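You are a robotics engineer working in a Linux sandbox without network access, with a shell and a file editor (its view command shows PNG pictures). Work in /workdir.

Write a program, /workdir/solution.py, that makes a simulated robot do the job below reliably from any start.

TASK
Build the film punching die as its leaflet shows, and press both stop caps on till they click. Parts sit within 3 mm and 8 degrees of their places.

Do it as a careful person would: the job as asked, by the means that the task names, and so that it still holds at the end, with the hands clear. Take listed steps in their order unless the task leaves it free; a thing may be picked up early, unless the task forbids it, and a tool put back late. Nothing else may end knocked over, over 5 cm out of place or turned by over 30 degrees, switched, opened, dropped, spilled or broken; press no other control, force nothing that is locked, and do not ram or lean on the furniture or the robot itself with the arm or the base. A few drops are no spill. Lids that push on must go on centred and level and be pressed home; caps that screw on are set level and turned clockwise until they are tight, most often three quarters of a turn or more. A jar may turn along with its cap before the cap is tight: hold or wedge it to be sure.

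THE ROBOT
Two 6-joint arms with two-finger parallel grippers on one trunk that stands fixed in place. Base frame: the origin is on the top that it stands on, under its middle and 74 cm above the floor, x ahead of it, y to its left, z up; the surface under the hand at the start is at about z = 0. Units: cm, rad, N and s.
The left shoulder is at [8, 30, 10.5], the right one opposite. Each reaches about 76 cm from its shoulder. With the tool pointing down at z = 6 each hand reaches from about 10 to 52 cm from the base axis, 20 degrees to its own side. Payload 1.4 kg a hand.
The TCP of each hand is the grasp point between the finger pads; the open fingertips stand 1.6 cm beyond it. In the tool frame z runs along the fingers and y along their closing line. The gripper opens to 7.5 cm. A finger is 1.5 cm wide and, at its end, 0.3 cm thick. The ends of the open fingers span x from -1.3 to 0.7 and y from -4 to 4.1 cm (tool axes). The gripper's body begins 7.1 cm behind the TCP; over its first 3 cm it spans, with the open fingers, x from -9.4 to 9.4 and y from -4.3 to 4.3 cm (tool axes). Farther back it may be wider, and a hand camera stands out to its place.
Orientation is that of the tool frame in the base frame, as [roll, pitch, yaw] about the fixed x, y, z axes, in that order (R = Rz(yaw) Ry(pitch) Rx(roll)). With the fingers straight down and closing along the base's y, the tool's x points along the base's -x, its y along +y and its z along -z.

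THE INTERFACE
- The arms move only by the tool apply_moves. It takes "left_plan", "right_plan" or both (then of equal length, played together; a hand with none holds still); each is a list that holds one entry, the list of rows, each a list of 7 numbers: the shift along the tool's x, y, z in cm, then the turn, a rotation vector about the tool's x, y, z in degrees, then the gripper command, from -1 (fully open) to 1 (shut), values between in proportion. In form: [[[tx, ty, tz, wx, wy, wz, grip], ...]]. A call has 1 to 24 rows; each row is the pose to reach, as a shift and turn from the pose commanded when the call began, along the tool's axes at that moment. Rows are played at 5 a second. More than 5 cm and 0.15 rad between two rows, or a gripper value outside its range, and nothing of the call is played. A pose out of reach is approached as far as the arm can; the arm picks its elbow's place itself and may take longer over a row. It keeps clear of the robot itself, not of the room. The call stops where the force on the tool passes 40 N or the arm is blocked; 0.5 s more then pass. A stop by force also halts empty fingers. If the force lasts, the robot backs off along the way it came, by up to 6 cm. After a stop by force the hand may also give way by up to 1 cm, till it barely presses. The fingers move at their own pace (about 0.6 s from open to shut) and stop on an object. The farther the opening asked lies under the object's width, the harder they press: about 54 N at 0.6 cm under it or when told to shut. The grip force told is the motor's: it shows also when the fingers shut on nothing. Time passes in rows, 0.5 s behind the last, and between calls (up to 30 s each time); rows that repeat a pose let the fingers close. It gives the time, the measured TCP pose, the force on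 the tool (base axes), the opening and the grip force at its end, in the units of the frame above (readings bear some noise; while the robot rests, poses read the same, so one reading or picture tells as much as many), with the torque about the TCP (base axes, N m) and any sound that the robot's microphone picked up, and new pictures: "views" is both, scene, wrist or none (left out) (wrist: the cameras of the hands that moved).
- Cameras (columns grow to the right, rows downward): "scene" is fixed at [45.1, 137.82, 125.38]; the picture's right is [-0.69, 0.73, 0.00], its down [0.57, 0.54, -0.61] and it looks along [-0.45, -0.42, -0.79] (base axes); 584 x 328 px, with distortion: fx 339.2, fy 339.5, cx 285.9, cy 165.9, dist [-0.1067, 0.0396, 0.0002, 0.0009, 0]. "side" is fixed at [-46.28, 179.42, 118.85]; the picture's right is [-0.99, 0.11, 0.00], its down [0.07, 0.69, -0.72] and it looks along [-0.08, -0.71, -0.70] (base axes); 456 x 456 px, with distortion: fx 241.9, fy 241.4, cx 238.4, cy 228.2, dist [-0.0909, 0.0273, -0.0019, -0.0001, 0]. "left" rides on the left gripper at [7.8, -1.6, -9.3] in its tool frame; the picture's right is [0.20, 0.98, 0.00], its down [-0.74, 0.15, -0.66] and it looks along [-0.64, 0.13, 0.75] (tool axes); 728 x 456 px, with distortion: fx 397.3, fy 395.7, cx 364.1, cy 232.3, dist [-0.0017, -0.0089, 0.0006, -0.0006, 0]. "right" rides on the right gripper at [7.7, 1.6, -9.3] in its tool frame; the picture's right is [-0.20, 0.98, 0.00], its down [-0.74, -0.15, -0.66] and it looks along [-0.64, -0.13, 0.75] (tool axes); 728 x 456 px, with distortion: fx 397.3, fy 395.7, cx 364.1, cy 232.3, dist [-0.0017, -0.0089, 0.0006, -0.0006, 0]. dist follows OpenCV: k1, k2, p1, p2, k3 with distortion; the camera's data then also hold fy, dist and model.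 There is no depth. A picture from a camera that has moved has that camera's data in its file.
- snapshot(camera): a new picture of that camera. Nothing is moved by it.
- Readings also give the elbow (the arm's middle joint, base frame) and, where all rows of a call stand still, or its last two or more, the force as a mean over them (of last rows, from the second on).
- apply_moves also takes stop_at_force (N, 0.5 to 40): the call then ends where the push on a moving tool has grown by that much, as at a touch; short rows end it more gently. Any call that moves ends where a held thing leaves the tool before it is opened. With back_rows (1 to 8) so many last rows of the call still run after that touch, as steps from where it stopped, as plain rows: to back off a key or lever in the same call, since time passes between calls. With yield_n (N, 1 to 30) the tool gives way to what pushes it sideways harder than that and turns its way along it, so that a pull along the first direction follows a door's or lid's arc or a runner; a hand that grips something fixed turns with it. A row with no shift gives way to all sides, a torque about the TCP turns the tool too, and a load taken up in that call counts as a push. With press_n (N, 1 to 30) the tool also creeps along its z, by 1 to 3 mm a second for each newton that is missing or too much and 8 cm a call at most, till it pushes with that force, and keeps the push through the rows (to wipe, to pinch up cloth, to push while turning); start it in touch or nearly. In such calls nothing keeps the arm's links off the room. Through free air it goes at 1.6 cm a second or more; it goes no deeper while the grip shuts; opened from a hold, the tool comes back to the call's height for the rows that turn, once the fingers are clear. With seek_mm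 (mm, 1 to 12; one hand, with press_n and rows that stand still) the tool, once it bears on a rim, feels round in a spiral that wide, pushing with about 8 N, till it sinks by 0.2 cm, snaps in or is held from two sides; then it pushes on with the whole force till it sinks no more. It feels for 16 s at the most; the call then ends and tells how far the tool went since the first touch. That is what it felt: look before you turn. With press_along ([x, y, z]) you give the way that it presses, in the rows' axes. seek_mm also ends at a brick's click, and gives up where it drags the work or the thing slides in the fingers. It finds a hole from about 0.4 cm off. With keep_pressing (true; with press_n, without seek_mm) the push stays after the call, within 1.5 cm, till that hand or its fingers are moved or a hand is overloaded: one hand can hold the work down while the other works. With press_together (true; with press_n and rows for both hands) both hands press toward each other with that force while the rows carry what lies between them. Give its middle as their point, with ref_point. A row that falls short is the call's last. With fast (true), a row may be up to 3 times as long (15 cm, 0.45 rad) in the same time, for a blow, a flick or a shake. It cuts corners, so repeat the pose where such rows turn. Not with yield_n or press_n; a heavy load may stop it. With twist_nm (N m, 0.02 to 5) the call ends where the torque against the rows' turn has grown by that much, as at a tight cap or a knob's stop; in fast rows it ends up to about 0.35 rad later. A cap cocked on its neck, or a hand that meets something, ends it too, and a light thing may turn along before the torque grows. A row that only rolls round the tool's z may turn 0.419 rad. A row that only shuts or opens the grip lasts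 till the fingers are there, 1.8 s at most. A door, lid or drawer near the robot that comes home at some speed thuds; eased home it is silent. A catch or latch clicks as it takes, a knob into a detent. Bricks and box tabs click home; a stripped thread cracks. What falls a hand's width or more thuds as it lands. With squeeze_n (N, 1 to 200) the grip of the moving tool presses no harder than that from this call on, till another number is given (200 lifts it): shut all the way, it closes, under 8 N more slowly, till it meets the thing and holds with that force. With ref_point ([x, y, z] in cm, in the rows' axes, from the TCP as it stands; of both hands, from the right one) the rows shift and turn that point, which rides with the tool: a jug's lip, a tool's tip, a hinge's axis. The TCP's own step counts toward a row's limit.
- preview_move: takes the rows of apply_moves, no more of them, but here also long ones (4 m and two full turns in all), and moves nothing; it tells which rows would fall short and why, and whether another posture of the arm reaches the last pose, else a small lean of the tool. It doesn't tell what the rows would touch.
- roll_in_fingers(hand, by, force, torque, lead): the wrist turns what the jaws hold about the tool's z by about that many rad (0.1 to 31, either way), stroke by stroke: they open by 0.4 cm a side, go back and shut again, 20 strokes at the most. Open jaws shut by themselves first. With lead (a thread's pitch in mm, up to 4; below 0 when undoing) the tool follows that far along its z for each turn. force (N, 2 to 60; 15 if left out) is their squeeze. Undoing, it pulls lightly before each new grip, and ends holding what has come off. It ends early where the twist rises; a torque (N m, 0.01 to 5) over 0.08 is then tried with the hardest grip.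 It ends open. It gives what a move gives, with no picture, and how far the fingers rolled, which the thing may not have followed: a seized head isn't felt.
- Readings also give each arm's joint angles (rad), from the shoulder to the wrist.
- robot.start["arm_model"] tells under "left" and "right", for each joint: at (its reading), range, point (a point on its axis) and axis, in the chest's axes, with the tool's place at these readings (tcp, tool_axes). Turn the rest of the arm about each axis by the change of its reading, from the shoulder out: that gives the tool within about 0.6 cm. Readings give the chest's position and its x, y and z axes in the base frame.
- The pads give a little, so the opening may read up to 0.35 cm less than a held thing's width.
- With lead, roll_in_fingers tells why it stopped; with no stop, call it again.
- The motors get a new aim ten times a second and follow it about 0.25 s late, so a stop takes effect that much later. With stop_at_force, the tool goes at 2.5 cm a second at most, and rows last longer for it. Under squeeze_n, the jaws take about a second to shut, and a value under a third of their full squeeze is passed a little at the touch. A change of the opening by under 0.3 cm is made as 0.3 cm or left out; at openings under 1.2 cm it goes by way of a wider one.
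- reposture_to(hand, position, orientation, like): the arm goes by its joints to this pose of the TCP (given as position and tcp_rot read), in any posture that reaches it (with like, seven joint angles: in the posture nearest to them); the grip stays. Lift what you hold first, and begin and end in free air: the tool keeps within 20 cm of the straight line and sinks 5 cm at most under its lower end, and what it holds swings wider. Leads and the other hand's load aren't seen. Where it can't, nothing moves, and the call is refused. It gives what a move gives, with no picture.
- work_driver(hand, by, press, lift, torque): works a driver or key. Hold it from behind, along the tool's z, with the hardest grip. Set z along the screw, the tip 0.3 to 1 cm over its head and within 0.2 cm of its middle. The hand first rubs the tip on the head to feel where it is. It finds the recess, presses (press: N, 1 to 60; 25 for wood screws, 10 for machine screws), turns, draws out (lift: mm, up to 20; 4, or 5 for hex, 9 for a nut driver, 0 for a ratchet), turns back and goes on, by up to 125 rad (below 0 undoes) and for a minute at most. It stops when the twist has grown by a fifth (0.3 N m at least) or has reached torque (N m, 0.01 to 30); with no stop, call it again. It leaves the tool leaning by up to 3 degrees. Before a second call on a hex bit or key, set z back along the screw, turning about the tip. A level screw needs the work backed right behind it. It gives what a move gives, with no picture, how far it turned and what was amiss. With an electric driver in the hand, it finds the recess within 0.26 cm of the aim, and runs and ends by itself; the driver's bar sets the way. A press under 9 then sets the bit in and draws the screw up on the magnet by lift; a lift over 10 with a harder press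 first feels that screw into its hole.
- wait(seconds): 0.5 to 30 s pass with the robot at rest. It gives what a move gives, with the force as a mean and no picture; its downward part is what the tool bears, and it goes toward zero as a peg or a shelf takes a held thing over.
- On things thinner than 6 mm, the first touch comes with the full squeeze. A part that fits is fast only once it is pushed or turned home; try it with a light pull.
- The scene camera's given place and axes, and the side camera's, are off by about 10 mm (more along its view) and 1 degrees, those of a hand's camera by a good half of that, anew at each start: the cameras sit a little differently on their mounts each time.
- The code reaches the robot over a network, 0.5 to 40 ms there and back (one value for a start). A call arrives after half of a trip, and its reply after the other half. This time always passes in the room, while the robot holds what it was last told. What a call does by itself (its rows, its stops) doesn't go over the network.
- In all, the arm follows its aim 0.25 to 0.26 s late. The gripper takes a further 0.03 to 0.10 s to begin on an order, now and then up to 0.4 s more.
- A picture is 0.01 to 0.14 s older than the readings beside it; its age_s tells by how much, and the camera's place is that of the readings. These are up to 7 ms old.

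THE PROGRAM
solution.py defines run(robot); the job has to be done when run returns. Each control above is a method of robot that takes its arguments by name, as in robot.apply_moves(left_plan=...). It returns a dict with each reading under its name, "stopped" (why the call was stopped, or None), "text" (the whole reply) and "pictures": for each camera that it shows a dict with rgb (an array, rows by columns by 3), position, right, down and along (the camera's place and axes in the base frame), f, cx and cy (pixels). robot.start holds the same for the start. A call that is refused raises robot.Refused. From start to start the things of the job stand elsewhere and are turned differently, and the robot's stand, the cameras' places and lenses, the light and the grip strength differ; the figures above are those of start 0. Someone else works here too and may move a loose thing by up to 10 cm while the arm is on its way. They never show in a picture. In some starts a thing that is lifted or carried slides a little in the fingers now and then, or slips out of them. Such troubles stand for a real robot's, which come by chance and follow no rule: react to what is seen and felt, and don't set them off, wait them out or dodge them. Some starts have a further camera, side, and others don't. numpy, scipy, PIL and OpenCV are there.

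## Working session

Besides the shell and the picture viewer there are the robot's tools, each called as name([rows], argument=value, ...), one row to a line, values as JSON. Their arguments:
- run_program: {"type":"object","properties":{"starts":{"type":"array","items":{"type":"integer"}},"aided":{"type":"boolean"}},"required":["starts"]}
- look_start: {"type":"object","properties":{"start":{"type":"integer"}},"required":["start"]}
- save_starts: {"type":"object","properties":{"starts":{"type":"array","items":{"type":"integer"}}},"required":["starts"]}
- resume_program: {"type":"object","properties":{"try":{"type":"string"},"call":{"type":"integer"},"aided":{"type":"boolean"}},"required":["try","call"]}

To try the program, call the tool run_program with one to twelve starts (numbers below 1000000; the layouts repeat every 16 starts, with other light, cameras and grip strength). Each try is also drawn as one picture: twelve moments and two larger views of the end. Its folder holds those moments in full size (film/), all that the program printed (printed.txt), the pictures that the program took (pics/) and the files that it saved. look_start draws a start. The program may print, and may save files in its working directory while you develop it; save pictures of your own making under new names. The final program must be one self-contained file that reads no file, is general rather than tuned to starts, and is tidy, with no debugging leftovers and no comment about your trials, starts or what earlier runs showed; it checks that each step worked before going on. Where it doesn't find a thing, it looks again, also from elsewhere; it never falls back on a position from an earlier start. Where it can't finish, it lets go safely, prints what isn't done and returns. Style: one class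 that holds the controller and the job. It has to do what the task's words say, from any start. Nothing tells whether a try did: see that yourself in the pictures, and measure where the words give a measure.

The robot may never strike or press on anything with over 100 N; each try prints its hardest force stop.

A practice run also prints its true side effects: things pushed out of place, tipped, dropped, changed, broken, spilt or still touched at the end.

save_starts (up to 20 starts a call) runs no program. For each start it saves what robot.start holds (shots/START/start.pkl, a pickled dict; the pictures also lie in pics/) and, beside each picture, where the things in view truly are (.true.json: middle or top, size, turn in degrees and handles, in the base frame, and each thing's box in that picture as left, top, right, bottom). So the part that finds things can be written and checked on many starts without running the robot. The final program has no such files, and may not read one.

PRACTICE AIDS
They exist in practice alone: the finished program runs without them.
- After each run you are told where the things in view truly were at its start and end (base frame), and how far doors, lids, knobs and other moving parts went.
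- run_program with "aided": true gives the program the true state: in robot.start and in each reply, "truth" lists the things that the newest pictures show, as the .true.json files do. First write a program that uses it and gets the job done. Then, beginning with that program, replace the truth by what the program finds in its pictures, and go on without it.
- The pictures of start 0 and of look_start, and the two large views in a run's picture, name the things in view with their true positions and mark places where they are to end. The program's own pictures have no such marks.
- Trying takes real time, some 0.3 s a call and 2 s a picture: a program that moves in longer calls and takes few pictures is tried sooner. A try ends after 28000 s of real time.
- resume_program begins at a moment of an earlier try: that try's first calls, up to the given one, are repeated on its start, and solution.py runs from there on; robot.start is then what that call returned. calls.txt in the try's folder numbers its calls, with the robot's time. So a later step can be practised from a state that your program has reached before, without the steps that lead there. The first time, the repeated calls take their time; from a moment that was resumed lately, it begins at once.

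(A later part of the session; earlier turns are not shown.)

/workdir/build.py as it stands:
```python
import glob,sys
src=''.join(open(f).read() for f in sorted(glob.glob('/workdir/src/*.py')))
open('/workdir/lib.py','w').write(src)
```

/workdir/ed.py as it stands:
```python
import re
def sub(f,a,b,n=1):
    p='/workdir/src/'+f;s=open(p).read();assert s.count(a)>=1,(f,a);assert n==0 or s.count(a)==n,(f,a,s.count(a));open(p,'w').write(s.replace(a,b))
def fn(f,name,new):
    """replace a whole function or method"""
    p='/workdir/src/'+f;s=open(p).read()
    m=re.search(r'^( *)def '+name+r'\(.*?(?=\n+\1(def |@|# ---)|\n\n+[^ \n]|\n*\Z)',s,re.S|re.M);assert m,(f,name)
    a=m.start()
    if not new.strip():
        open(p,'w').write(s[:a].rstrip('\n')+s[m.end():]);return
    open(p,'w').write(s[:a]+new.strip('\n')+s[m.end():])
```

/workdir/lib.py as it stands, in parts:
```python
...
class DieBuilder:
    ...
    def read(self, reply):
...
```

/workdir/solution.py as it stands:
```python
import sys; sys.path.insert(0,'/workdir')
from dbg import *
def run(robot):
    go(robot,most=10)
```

```bash
cd /workdir && python3 build.py && cat src/g_job.py
```

```text
    # ------------------------------------------------------------ following the parts by sight

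    def learn(self, arm):
        """A picture that also improves the calibration."""
        view = self.look(arm)
        self.measure_marks(view, 1.7)
        self.recalibrate()
        self.settle_view(view)
        return view

    def sharpen(self, view, thing, spread):
        """Fits a standing thing, or what it stands on, anew to a picture. False if it is not there.
        A small part does not show how far away it is, so it keeps its height; a hidden one keeps its place."""
        seen = thing.on or thing
        group = [t for t in self.things if t is seen or t.on is seen]
        movers = [t for t in group if t is seen or t.name in MARKS]
        large = seen.name in MARKS
        tilt = 0.04 * spread if large else 0.002
        turn = spread / (2 + norm(seen.kind.outline).max()) if seen.kind.turns else 1e-4
        spreads = np.array([spread, spread, spread if large or spread > 0.1 else 0.02, tilt, tilt, turn])
        best = None
        for x, y in spread * np.vstack([(0, 0), circle(0, 0, 1.2, 6), circle(0, 0, 2.4, 10)]):
            start = shift(x, y)
            found = fit([self.sight(view, [(t.kind.shape, start @ t.pose) for t in movers], movers)], start @ seen.pose, spreads)
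            if best is None and not large and found.count < 22:
                return True
            found.share *= min(1, found.count / 50) if large and spread >= 0.3 else 1
            if best is None or found.share > best.share + 0.06:
                best, move = found, found.move @ start
            if best.share > max(GOOD_FIT, least_fit(seen) + 0.1) or spread < 0.3:
                break
        if best.share < least_fit(seen):
            return False
        height = seen.pose[2, 3]
        for member in group:
            member.pose = move @ member.pose
        if not large:
            self.slide_to(view, seen, height)
        return True

    @staticmethod
    def slide_to(view, thing, height):
        """Shifts a thing along the line of sight to a height."""
        ray = carry(thing.pose, UP * thing.kind.top) - view.camera[:3, 3]
        thing.pose = shift(*ray * (height - thing.pose[2, 3]) / ray[2]) @ thing.pose

    def see_hold(self, view):
        """Fits the held part to a picture, also where it has slid in the fingers, and counts the pictures in a row that do not fit. A small
        part does not show how far away it is, so it is only shifted across the line of sight; nor does a block show its lean."""
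        arm = self.arms[view.hand]
        shape, pads = arm.held.kind.shape, UP * (TOUCH - 0.8)
        ray = pads - arm.mount[:3, 3]
        along = view.tool @ frame((0, np.arctan2(ray[0], ray[2]), 0), pads)
        sights = [self.sight(view, [(shape, view.tool @ arm.taken)], [arm.held])]
        depth = 0.7 if arm.held.name in MARKS else 0.002
        best = near = fit(sights, along, np.array([0.06, 0.05, 0.06 * depth, 0.002, 0.002, 0.002]))
        for slide, swing in ((0.3, 0.03), (0.6, 0.08)):
            if best.share < 0.85:
                found = fit(sights, along, np.array([slide, 0.05, slide * depth, 0.002, 0.002 if arm.held.name in BLOCKS else swing, 0.002]))
                best = found if found.share > best.share + 0.1 + abs(found.x[4]) else best
        arm.misfits = arm.misfits + 1 if best.share < max(least_fit(arm.held), FAIR_FIT) else 0
        if not arm.misfits:
            arm.hold = inv(view.tool) @ best.move @ view.tool @ arm.taken
            arm.taken = arm.taken if best is near else arm.hold
            view.riders[1] = (shape, arm.hold)

    def offset(self, view, goal, spread=0.1):
        """How far a picture shows the held part from a goal on the base."""
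        arm = self.arms[view.hand]
        self.see_hold(view)
        if arm.misfits and arm.held.name in MARKS:
            raise Setback(f"the {arm.held.name} has shifted in the fingers")
        if not self.sharpen(view, self.base, spread):
            self.sharpen(view, self.base, 0.5)
        return twist(inv(self.base.pose @ goal) @ view.tool @ arm.hold)[:3]

    def hover(self, place, height, thing=None, allowed=True, step=None):
        """Brings a hand to a height over a place; over a thing, shut, with room to go on down to it and
        sideways by a step. Gives the plan, if an arm gets there."""
        rise, slack = (height - 0.2, -HOVERS.widths[0] / 2) if thing else (0.2, 0.7)
        looks = []
        for arm in self.arms.values():
            looks.append(self.rate(arm, thing, HOVERS, shift(*place + (height - rise) * UP), rise, slack, place + 0.5 * UP, allowed, 5))
            if step is not None:
                looks[-1].costs += self.rate(arm, thing, HOVERS, shift(*place + step + 0.2 * UP), rise, slack, place, allowed, 0).costs
        plan = self.best_pair(list(zip(looks, looks)))
        if plan:
            plan.arm.grip = grip_for(plan.pick.openings[plan.grasp])
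            self.come_down(plan.arm, plan.pick.tools[plan.grasp], rise)
        return plan

    def has_colour(self, view, kind, pose):
        """Whether a view shows a part's colour at a pose. Steel may mirror any."""
        inner = carry(pose, (kind.shape.corners + kind.shape.corners.mean(0)) / 2)
        labels = sample(self.labelled(view)[0].labels, project(view, view.camera, inner)[0][None], cv2.INTER_NEAREST)
        return kind.colour == "pale" or np.sum(labels == COLOURS.index(kind.colour) + 1) > 0.4 * np.sum(labels > 0)

    def recognise(self, view, name, place):
        """Which small part a close view shows at a place, lying how: (kind, pose), or None for both. It
        might be the one sought, or another that somebody has stood there."""
        offers = [(0.68, None, None)]
        for rest, kind in KINDS.items():
            if kind.part == name or not kind.then and rest not in MARKS:
                yaws = np.arange(0, 2 * np.pi / kind.turns, np.pi / 6) if kind.turns else [0]
                spread, favour = (0.5, 0.5, 0.1, 0.003, 0.003, 0.25 if kind.turns else 1e-3), 0.1 * (kind.part == name) + 0.04 * (rest == name)
                fits = [self.fit_thing(view, rest, shift(*place) @ flat(x, y, yaw), spread) for yaw in yaws for x, y in [(0, 0), *circle(0, 0, 0.9, 5)]]
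                offers += [(found.share * min(1, found.count / 50) + favour, rest, found.pose) for found in fits
                           if self.has_colour(view, kind, found.pose) and self.clearance(np.array([(*found.pose[:2, 3], place[2] + 0.5)]), None) > 0.2]
        return max(offers, key=lambda offer: offer[0])[1:]

    def identify(self, name, place):
        """Looks from close by whether a small part is at a place, and which way up. True if it is there."""
        plan, rest = self.hover(place, OVER_PARTS), None
        if plan:
            view = self.learn(plan.arm)
            self.go_up(plan.arm)
            rest, pose = self.recognise(view, name, place)
        if not rest or KINDS[rest].part != name:
            self.blanks.append(place[:2])
            return False
        self.add_thing(rest, flat(*pose[:2, 3], yaw_of(pose), place[2]))
        return True

    def height_over_seat(self, view, thing):
        """How far over its seat a picture shows a part that has been let go; None if it is not in its guide."""
        thing.state, thing.on, thing.mark = "placed", None, None
        self.sharpen(view, self.base, 0.2)
        tilt = 0.02 if thing.name in MARKS else 0.003
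        fits = {z: self.fit_thing(view, thing.name, self.base.pose @ thing.seat @ shift(z=z), (0.03, 0.03, 0.3, tilt, tilt, 0.01), [thing]) for z in (0, 0.7)}
        z = max(fits, key=lambda z: fits[z].share - z / 15)
        if fits[z].share < least_fit(thing) and not self.clicked:
            thing.state = "loose" if thing.name in MARKS and self.sharpen(view, thing, 0.6) else "lost"
            return None
        thing.state, thing.on, thing.pose = "seated", self.base, self.base.pose @ thing.seat
        return z + fits[z].x[2]

    # ------------------------------------------------------------ picking up and setting down

    def pick(self, thing, plan):
        arm, grasps = plan.arm, GRASPS[thing.name]
        grasp, width = grasps.poses[plan.grasp], grasps.widths[plan.grasp]

        def tips_at(height):
            return thing.pose @ shift(z=height - grasps.height) @ grasp

        def follow(view, spread):
            if not any(self.sharpen(view, thing, wide) for wide in sorted({spread, 0.6})):
                thing.state = "lost"
                raise Setback(f"the {thing.name} is not where it was seen")
            return view

        arm.grip = grip_for(width + 1.6)
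        self.come_down(arm, plan.pick.tools[plan.grasp], plan.pick.rises[plan.grasp])
        follow(self.learn(arm), 0.6)
        self.settle(arm, tips_at(thing.kind.tall + 0.5), 0.15, 2)
        view = follow(self.look(arm), 0.2)
        if plan.pick.feels[plan.grasp]:
            self.settle(arm, tips_at(1.0), 0.15, 2)
            touched = self.press(arm, tips_at(0), 9)
            error = self.tool(arm)[2, 3] - tips_at(0)[2, 3]
            if touched and error > 1.5:
                arm.balks.append(tips_at(0))
                raise Setback(f"the fingers do not get down beside the {thing.name}")
            self.slide_to(view, thing, thing.pose[2, 3] + error * touched)
            self.lift(arm, grasps.height)
        self.settle(arm, tips_at(grasps.height))
        follow(self.look(arm), 0.1)
        off = twist(inv(self.tool(arm)) @ thing.pose @ grasp)
        self.open_to(arm, 0, squeeze_n=grasps.squeeze)
        if not -0.45 < arm.opening - width < 0.15:
            self.open_to(arm, width + 1.6)
            thing.state = "lost"
            raise Setback(f"the fingers did not get hold of the {thing.name}")
        # The pads square a part up and centre it; only its place and pitch between them stay as they were.
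        arm.hold = arm.taken = frame((0, off[4], 0), (off[0], 0, off[2])) @ inv(grasp)
        arm.held, arm.grasp, arm.width, arm.misfits = thing, plan.grasp, arm.opening, 0
        thing.state, thing.on = "held", None
        if thing.name not in UPTURNED:
            self.lift(arm, plan.pick.rises[plan.grasp])

    def let_go(self, arm, slack):
        thing, arm.held = arm.held, None
        thing.state, thing.pose = "lost", self.tool(arm) @ arm.hold
        self.open_to(arm, GRASPS[thing.name].widths[arm.grasp] + 2 * slack)
        return thing

    @staticmethod
    def regard(plan):
        """Regards the held part as lying in the fingers by the grasp that it is to be laid down with, which is alike."""
        arm, poses = plan.arm, GRASPS[plan.arm.held.name].poses
        turn = poses[arm.grasp] @ inv(poses[plan.regrasp])
        arm.hold, arm.taken, arm.grasp = arm.hold @ turn, arm.taken @ turn, plan.regrasp

    def set_down(self, plan, doubtful=False):
        """Sets the held part on the bench, at the planned spot. A slim one would topple if it were let go under strain.
        A small one that has been turned, or whose hold is in doubt, gets a close look afterwards."""
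        arm, goal, then = plan.arm, plan.place.spot, plan.place.then
        self.regard(plan)
        self.come_down(arm, goal @ inv(arm.hold), OVER_PARTS)
        self.see_hold(self.learn(arm))
        tool = goal @ inv(arm.hold)
        self.settle(arm, shift(z=2.0) @ tool, 0.15, 2)
        self.press(arm, tool, 8, 1.4)
        self.settle(arm, frame(tool[:3, :3], self.tool(arm)[:3, 3] + 0.1 * UP))
        thing = self.let_go(arm, 0.7)
        pose = thing.pose @ thing.kind.own @ inv(KINDS[then].own)
        thing.pose = flat(*pose[:2, 3], yaw_of(pose))
        self.go_up(arm, OVER_PARTS - 0.15)
        if thing.name in MARKS or then == thing.name and not doubtful:
            thing.state, thing.mark, thing.set_down = "loose", Bag(pose=thing.pose), True
        else:
            self.identify(thing.kind.part, thing.pose[:3, 3])

    def turn_over(self, plan):
        """Turns over a plate that is held by one end in a light grip, in which it can swing. It is raised till
        it nearly stands, carried back by its length, and laid down over its lower end into its old place."""
        arm, pose, start = plan.arm, plan.arm.held.pose, self.tool(plan.arm)
        way, length = pose[:3, 0] * np.sign((pose - start)[:3, 3] @ pose[:3, 0]), np.ptp(arm.held.kind.outline[:, 0])
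        radius = length / 2 + PLATE_END
        stages = [(0, angle, 0) for angle in range(10, 81, 10)] + [(0, 80, 1.5), (length, 80, 1.5)] + [(length, angle, 0) for angle in range(80, 171, 10)]
        for back, angle, rise in stages:
            ahead, up = radius * (1 - np.cos(angle * DEG)) - back, (radius - 0.4) * np.sin(angle * DEG) + rise
            self.move(arm, shift(*ahead * way + up * UP) @ start, stop_at_force=22)
        self.let_go(arm, 0.7).pose = pose
        self.go_up(arm, OVER_PARTS)

    def drag(self, thing):
        """Shifts a part that no grasp reaches out into the open with the shut fingertips. A pillar's hole takes only their front
        corner, which holds across the fingers; a small part is pushed by any side of them that is steep. True if it tried."""
        def tool():
            return shift(*carry(thing.pose, point)) @ HOVERS.poses[plan.grasp]

        for step in self.ways_out(thing):
            ahead, across, _ = (unit(step) @ HOVERS.poses[:, :3, :3]).T
            sideways, raised = np.abs(across) > 0.8, HOVERS.pitches > 0.5
            allowed = sideways & raised if thing.name == "top plate" else (HOVERS.leans < 0.6) & (sideways | raised | (ahead > 0.8) | (thing.name in MARKS))
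            for point in sorted(self.drag_points(thing, step), key=lambda point: -self.clearance(carry(thing.pose, [point]), thing)):
                plan = self.hover(carry(thing.pose, point), OVER_PARTS, thing, allowed, step)
                if not plan:
                    continue
                if self.sharpen(self.learn(plan.arm), thing, 0.6):
                    self.settle(plan.arm, shift(z=0.8) @ tool(), 0.15, 2)
                    self.sharpen(self.look(plan.arm), thing, 0.2)
                    self.settle(plan.arm, shift(z=0.4) @ tool())
                    self.slide(plan.arm, step + unit(step))
                thing.state = "lost"
                self.go_up(plan.arm, OVER_PARTS)
                return True
        return False

    # ------------------------------------------------------------ seating

    def enter(self, arm, goal, rise):
        """Brings the held part into its guide. Each time that it lands on the rim tells something about
        the error of the pictures, most of which lies along the line of sight, and about how the arm drifts on its way down."""
        def tool_at(error, height):
            return self.base.pose @ goal @ shift(*error + UP * height) @ inv(arm.hold)

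        name, ray = arm.held.name, unit(carry(inv(arm.hold), arm.mount[:3, 3]))
        causes = np.vstack([0.04 * np.eye(3), 0.09 * ray, 0.05 * unit(ray * (1, 1, 0))])
        errors = (self.random.standard_normal((900, 5)) * self.random.choice((1, 1, 3), (900, 5))) @ causes
        errors = np.vstack([errors, -errors]) * {"die plate": 0.5, "guide plate": 0.5, "top plate": 1.5}.get(name, 1)
        weights, alike, drifts, slips = np.ones(len(errors)), caught(errors[:, None] - errors), [np.zeros(3)], 0
        for tap in range(TAPS):
            error = np.average(errors, 0, weights * alike[(alike @ weights).argmax()])
            aim = error - np.mean(drifts, 0)
            for height in (0.6, 0.3, 0.3):
                self.settle(arm, tool_at(aim, rise + height), 0.05)
                off = self.offset(self.look(arm), goal) - aim
                if norm(off[:2]) < 0.08 and off[2] < rise + 0.45:
                    break
            if arm.misfits > 1 and self.regrasps < 3:
                self.regrasps += 1
                raise Setback(f"the {name} has shifted in the fingers")
            self.press(arm, tool_at(aim, rise - 0.1), 10)
            off = self.offset(self.look(arm), goal)
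            drifts.append(np.clip(off - aim, -0.25, 0.25) * (1, 1, 0))
            # Off its middle, a part sinks because it is sliding off the rim; only a dowel has none to slide off.
            if 0.1 < rise - (off - error)[2] < 0.6 and (norm((off - error)[:2]) < 0.22 or name == "dowel"):
                self.press(arm, shift(z=-0.6) @ self.tool(arm), GRASPS[name].push + min(3 * tap, 12) * (name in TIGHT))
                off = self.offset(self.look(arm), goal)
            sunk = rise - (off - error)[2] > 0.6
            if self.clicked or sunk and norm((off - error)[:2]) < 0.6:
                return off[2]
            if sunk:
                self.lift(arm, rise - off[2])
                slips += 1
            if slips > 2:
                break
            below = rise - (off - errors)[:, 2]
            weights *= (1 - 0.8 * caught(off - errors)) * (0.03 + np.exp(-0.5 * np.square((below - 0.04) / 0.09)))
            self.lift(arm, 0.4)
        raise Setback(f"the {name} does not go in")

    def tamp(self, thing, rise):
        """Has a second look at a part that may not be home, and presses it down with the shut fingertips.
        Gives the heights over its seat that the pictures show."""
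        def top():
            return carry(self.base.pose @ thing.seat, UP * thing.kind.tall)

        forces = (25, MOST_FORCE, MOST_FORCE) if thing.name in TIGHT else () if thing.name == "spring" else (12, 20)
        clear = np.clip(rise + 0.8, 2.5, 4)
        plan = self.hover(top(), clear, thing, HOVERS.leans == 0) if forces else self.hover(top(), clear)
        if not plan:
            return []
        arm = plan.arm
        heights = [self.height_over_seat(self.learn(arm), thing)]
        for force in forces:
            if thing.state != "seated" or len(heights) > 1 and self.is_home(thing, heights[-1]):
                break
            tool = shift(*top()) @ HOVERS.poses[plan.grasp]
            self.settle(arm, shift(z=max(heights[-1], 0) + 0.7) @ tool)
            self.press(arm, tool, force)
            self.lift(arm, clear)
            heights.append(self.height_over_seat(self.learn(arm), thing))
        self.go_up(arm, 1.0)
        return heights

    def push_home(self, arm, goal, rise):
        """Takes the held part into its guide and down it, harder each time while a tight one is not home and the wrist
        does not give way. True once it is home."""
        thing, push = arm.held, GRASPS[arm.held.name].push
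        if self.enter(arm, goal, rise) > 1.5 and not self.clicked:
            self.move(arm, self.base.pose @ goal @ shift(z=0.7) @ inv(arm.hold), 0.4, stop_at_force=15)
        for force in (push, 30, MOST_FORCE) if thing.name in TIGHT else (push,):
            self.press(arm, self.base.pose @ goal @ inv(arm.hold), force)
            off = self.offset(self.look(arm), goal)
            if self.is_home(thing, off[2]) or norm(off[:2]) > 0.45:
                break
        if not self.clicked and (norm(off[:2]) > 0.7 or off[2] > min(rise - 0.4, 1.0)):
            self.lift(arm, max(rise - off[2], 0) + 0.5)
            raise Setback(f"the {thing.name} is not in its guide")
        return self.is_home(thing, off[2])

    def is_home(self, thing, height):
        """The springs and the top plate settle by their weight, and the caps only click once they have."""
        return self.clicked if thing.name == "cap" else height < (0.7 if thing.name in ("spring", "top plate") else 0.25)

    def seat(self, plan, seat, rise):
        """Puts the held part on its seat, and sees (for a cap: hears) that it is home."""
        arm, thing = plan.arm, plan.arm.held
        self.regard(plan)
        thing.seat, self.clicked, pushed = seat, False, False
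        try:
            self.come_down(arm, self.base.pose @ seat @ inv(arm.hold), rise + 1.2)
            # The top plate hides so much of the base that the calibration is the better guide.
            self.offset(self.learn(arm), seat, 0.15 if thing.name == "top plate" else 0.3)
            pushed = self.push_home(arm, seat, rise)
            self.let_go(arm, 0.35)
        except Setback as setback:
            # A part that slips out over its seat may well have fallen into its guide.
            if arm.held or norm(thing.pose[:2, 3] - (self.base.pose @ seat)[:2, 3]) > 2:
                raise
            print(f"Checking the seat: {setback}.")
            self.open_to(arm, GRASPS[thing.name].widths[arm.grasp] + 0.7)
        self.lift(arm, max(thing.kind.top + 0.6 - GRASPS[thing.name].height, 1.5))
        heights = [self.height_over_seat(self.look(arm), thing)]
        self.go_up(arm, rise)
        if thing.state == "lost" or thing.state == "seated" and not (pushed and self.is_home(thing, heights[0])):
            heights += self.tamp(thing, rise)
        if thing.state != "seated":
            raise Setback(f"the {thing.name} is not on its seat")
        height = min(height for height in heights if height is not None)
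        if not self.is_home(thing, height - 0.2):
            thing.state, thing.pose = "loose", shift(z=height) @ thing.pose
            raise Setback(f"the {thing.name} is not home")

    # ------------------------------------------------------------ the job

    def take_stock(self):
        for veer in (0, 0.25, 0.12):
            views = self.survey(veer)
            if self.named("base") and self.named("rack"):
                break
        else:
            raise Setback("the die's base or the dowel rack is nowhere to be seen")
        self.base, self.rack = self.named("base")[0], self.named("rack")[0]
        for x, y in RACK_DOWELS:
            self.add_thing("dowel", self.rack.pose @ shift(x, y)).on = self.rack
        self.map_clutter(views)
        self.find_parts(views)
        self.map_clutter(views)

    def search(self, name, effort):
        """Looks for a part: first from the stations that best see where it last was, then from all, at times shifted."""
        stations = [(arm, station) for arm in self.arms.values() for station in arm.stations]
        lost = self.named(name, "lost")
        if lost and not effort:
            points = np.c_[np.vstack([circle(*lost[-1].pose[:2, 3], radius) for radius in (3, 8)]), np.ones(32)]

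            def worth(pair):
                arm, station = pair
                tool = true_tool(arm, overhead(*station))
                seen = in_sight(arm.view, tool @ arm.mount, points, [(hand_shape(7.5), tool)])
                return (seen / norm(points - (tool @ arm.mount)[:3, 3]) ** 2).sum()

            best = sorted(map(worth, stations))[-4]
            stations = [pair for pair in stations if worth(pair) >= best]
        views = []
        for arm in self.arms.values():
            headings = [heading for _, heading in arm.stations]
            views += self.sweep(arm, [(side, min(max(heading + VEERS[effort], min(headings)), max(headings)))
                                      for owner, (side, heading) in stations if owner is arm], False)
        if name not in MARKS and any(self.identify(name, place) for place in self.find_changes(views)[:3]):
            return
        self.find_parts(views, 0.04 * effort)
        # A dowel that was lost at its hole in the rack, and shows nowhere else, is still in there.
        for thing, (x, y) in product(lost if name == "dowel" and effort else (), RACK_DOWELS):
            hole = self.rack.pose @ shift(x, y)
            if self.missing(name) and norm(hole[:2, 3] - thing.pose[:2, 3]) < 0.8:
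                self.add_thing(name, hole).on = self.rack

    def put_aside(self, arm):
        """Stands the held part on a free spot, to be taken anew."""
        thing = arm.held
        pick = Bag(arm=arm, costs=np.where(np.arange(len(GRASPS[thing.name].poses)) == arm.grasp, 0, np.inf), tried={arm.grasp})
        plan = self.best_pair([(pick, self.rate_spot(arm, thing, spot)) for spot in self.free_spots(thing)])
        if not plan:
            raise Setback(f"there is no room to set the {thing.name} down")
        self.set_down(plan, doubtful=True)

    def free_hand(self, arm):
        self.go_up(arm, 3.0)
        if arm.held:
            self.put_aside(arm)

    def install(self, name, seat, rise):
        """Does one step of the leaflet. True once the part is seen on its seat."""
        searches, self.regrasps, self.whim, self.blanks, self.clicked = 0, 0, 0.0, [], False
        for arm in self.arms.values():
            arm.balks = []
        for _ in range(ROUNDS):
            thing = None
            try:
                for arm in self.arms.values():
                    self.free_hand(arm)
                while not self.named(name, "loose") and searches < len(VEERS):
                    searches += 1
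                    self.search(name, searches - 1)
                if not self.named(name, "loose"):
                    print(f"The {name} is nowhere to be seen.")
                    break
                place = self.base.pose @ seat
                thing = min(self.named(name, "loose"), key=lambda t: norm(t.pose[:2, 3] - place[:2, 3]))
                plan = self.plan(thing, place, rise)
                if not plan:
                    searches = 0 if self.drag(thing) else searches
                    raise Setback(f"no grasp reaches the {thing.name}")
                self.pick(thing, plan)
                searches, thing = 0, None
                if plan.arm.held.name in UPTURNED:
                    self.turn_over(plan)
                elif plan.place.spot is not None:
                    self.set_down(plan)
                else:
                    self.seat(plan, seat, rise)
                    return True
            except (Setback, self.robot.Refused) as setback:
                print(f"Trying again: {setback}.")
                self.whim = min(self.whim + 0.5, 3)
                if thing:
                    thing.troubles += 1
                    thing.state = "lost" if thing.state == "loose" and thing.troubles > 1 else thing.state
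                    self.blanks += [thing.pose[:2, 3]] * (thing.state == "lost")
        return False

    def build(self):
        todo = list(STEPS)
        try:
            self.take_stock()
            while todo and self.install(*todo[0]):
                todo.pop(0)
        except (Setback, self.robot.Refused) as trouble:
            print(f"Giving up: {trouble}.")
        for arm in self.arms.values():
            try:
                self.free_hand(arm)
                self.play(arm, self.swing(arm, arm.aim, HOME))
            except (Setback, self.robot.Refused) as trouble:
                print(f"The {arm.hand} arm stays where it is: {trouble}.")
        print("Not done: " + ", ".join(name for name, _, _ in todo) if todo else "The die is built and both caps have clicked.")


def run(robot):
    DieBuilder(robot).build()
```

```bash
cd /workdir && cat src/a_head.py && grep -n "^class \|^def " lib.py | head -80; grep -n -i "truth\|debug\|dbg\|open(\|pickle\|trial\|start [0-9]\|run 0\|earlier\|imwrite\|TODO" lib.py; python3 -m pyflakes lib.py 2>&1 | head; python3 - <<'E'
import ast,re
src=open('/workdir/lib.py').read()
t=ast.parse(src)
names=[n.name for n in ast.walk(t) if isinstance(n,(ast.FunctionDef,ast.ClassDef))]
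for n in t.body:
    if isinstance(n,ast.Assign):
        for g in n.targets:
            names+= [x.id for x in ast.walk(g) if isinstance(x,ast.Name)]
for n in set(names):
    if len(re.findall(r'\b'+n+r'\b',src))<2: print('unused',n)
print(max(len(l) for l in src.splitlines()))
E
```

```text
"""Builds the film punching die: dowels, die plate, guide plate, punches, springs, top plate, caps.

All measuring is done with the hand cameras, by fitting the edges of part models to the pictures.
The same fits calibrate the arms, whose readings are some degrees off. Units: cm, rad, N.
"""
import re
from itertools import product
from types import SimpleNamespace as Bag

import cv2
import numpy as np
from numpy.linalg import inv
from scipy.optimize import least_squares
from scipy.spatial import ConvexHull
from scipy.spatial.transform import Rotation

HANDS = ("left", "right")
UP = np.array([0.0, 0.0, 1.0])
DEG = np.pi / 180


# ---------------------------------------------------------------- frames

def frame(turn=(0, 0, 0), place=(0, 0, 0)):
    """A 4 x 4 pose from a rotation vector or matrix and a position."""
    pose = np.eye(4)
    turn = np.asarray(turn, float)
    pose[:3, :3] = turn if turn.ndim == 2 else cv2.Rodrigues(turn)[0]
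    pose[:3, 3] = place
    return pose


def flat(x, y, yaw=0.0, z=0.0):
    return frame((0, 0, yaw), (x, y, z))


def shift(x=0.0, y=0.0, z=0.0):
    return frame(place=(x, y, z))


def carry(pose, points):
    return np.asarray(points) @ pose[:3, :3].T + pose[:3, 3]


def turn_of(matrix):
    return Rotation.from_matrix(matrix.reshape(-1, 3, 3)).as_rotvec().reshape(matrix.shape[:-1])


def twist(pose):
    """Position and rotation vector of one pose or of many."""
    return np.concatenate([pose[..., :3, 3], turn_of(pose[..., :3, :3])], -1)


def untwist(x):
    return frame(x[3:], x[:3])


def yaw_of(pose):
    return np.arctan2(pose[1, 0], pose[0, 0])


def norm(v):
    return np.linalg.norm(v, axis=-1)


def unit(v):
    return v / (norm(v)[..., None] + 1e-12)
24:def frame(turn=(0, 0, 0), place=(0, 0, 0)):
33:def flat(x, y, yaw=0.0, z=0.0):
37:def shift(x=0.0, y=0.0, z=0.0):
41:def carry(pose, points):
45:def turn_of(matrix):
49:def twist(pose):
54:def untwist(x):
58:def yaw_of(pose):
62:def norm(v):
66:def unit(v):
74:def new_shape():
78:def moved(shape, pose):
83:def add_line(shape, a, b, gap=0.3):
91:def oblong(x, y, length, width):
95:def circle(x, y, radius, count=16):
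100:def add_outline(shape, outline, z, gap=0.25):
105:def add_ring(shape, x, y, radius, z, count=16):
111:def add_solid(shape, corners):
116:def add_prism(shape, outline, low, high):
120:def add_block(shape, outline, low, high, gap, foot_gap=None):
127:def add_rod(shape, x, y, radius, low, high, gap=0.2):
138:def base_shape():
151:def rack_shape():
162:def plate_shape(thick):
173:def top_plate_shape():
181:def dowel_shape():
189:def block_punch_shape(length, width, pose=np.eye(4)):
199:def pilot_shape(gap=0.5):
211:def spring_shape():
220:def cap_shape():
237:def hand_shape(opening):
248:def finger_outline(opening):
263:def edge_samples(shape, eye):
275:def hidden(shape, pose, eye, points, margin=0.06):
289:def gap_to(shape, pose, points):
296:def hand_points(opening):
310:def kind(part, shape, colour, top, outline, turns):
332:def fallen(part, quarters, yaw, turns, then):
371:def new_view(picture):
380:def project(view, camera, points):
387:def sample(image, pixels, how=cv2.INTER_LINEAR):
391:def in_sight(view, camera, points, blockers, owners=()):
400:def edge_profiles(view, camera, movers, blockers, origin, reach):
430:def fit(sights, origin, spread, seed=0):
484:def bench_colour(views):
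490:def colour_labels(view, bench, blockers):
507:def new_grid(low, high, cell):
511:def from_above(view, camera, image, grid, z):
522:def colour_map(sights, colour, grid, z, glare=0.0):
531:def find_outline(chart, grid, outline, turns, most=4, least=0.9):
556:def news_in(view, old):
570:def paint(grid, image, outline, pose, value):
584:def new_arm(start, hand):
593:def forward(arm, joints):
609:def inverse(arm, goal, joints=None, low=None, high=None):
630:def gravity(arm, joints):
640:def true_tool(arm, joints, errors=None, torques=None):
647:def joints_for(arm, goal, joints=None):
656:def play_about(arm, joints, origin):
663:def new_sighting(arm, view, camera, mark, pose, info):
670:def calibrate(arms, sightings):
720:def grasps_of(name, height, squeeze=200, push=0, middle=0.0):
741:def righted(kind):
799:def overhead(side, heading):
803:def grip_for(opening):
807:def caught(off):
812:def rim_of(outline):
818:def least_fit(thing):
823:def nearest_alike(name, pose, to):
830:class Setback(Exception):
834:class DieBuilder:
1953:def run(robot):
1937:        todo = list(STEPS)
1940:            while todo and self.install(*todo[0]):
1941:                todo.pop(0)
1950:        print("Not done: " + ", ".join(name for name, _, _ in todo) if todo else "The die is built and both caps have clicked.")
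python3.13: No module named pyflakes
unused __init__
unused run
164
```

```bash
cd /workdir && python3 - <<'E'
from ed import sub
sub('g_job.py','''        except (Setback, self.robot.Refused) as trouble:
            print(f"Giving up: {trouble}.")''','''        except Exception as trouble:  # Whatever ends the job, the hands still let go and move clear.
            print(f"Giving up: {trouble!r}.")''')
E
python3 build.py && cp lib.py solution.py && cp lib.py fallback3_candidate.py && python3 -c "import solution; print(solution.run)" && tail -22 solution.py
```

```text
<function run at 0x7ff0264c6700>
                    self.blanks += [thing.pose[:2, 3]] * (thing.state == "lost")
        return False

    def build(self):
        todo = list(STEPS)
        try:
            self.take_stock()
            while todo and self.install(*todo[0]):
                todo.pop(0)
        except Exception as trouble:  # Whatever ends the job, the hands still let go and move clear.
            print(f"Giving up: {trouble!r}.")
        for arm in self.arms.values():
            try:
                self.free_hand(arm)
                self.play(arm, self.swing(arm, arm.aim, HOME))
            except (Setback, self.robot.Refused) as trouble:
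                print(f"The {arm.hand} arm stays where it is: {trouble}.")
        print("Not done: " + ", ".join(name for name, _, _ in todo) if todo else "The die is built and both caps have clicked.")


def run(robot):
    DieBuilder(robot).build()
```

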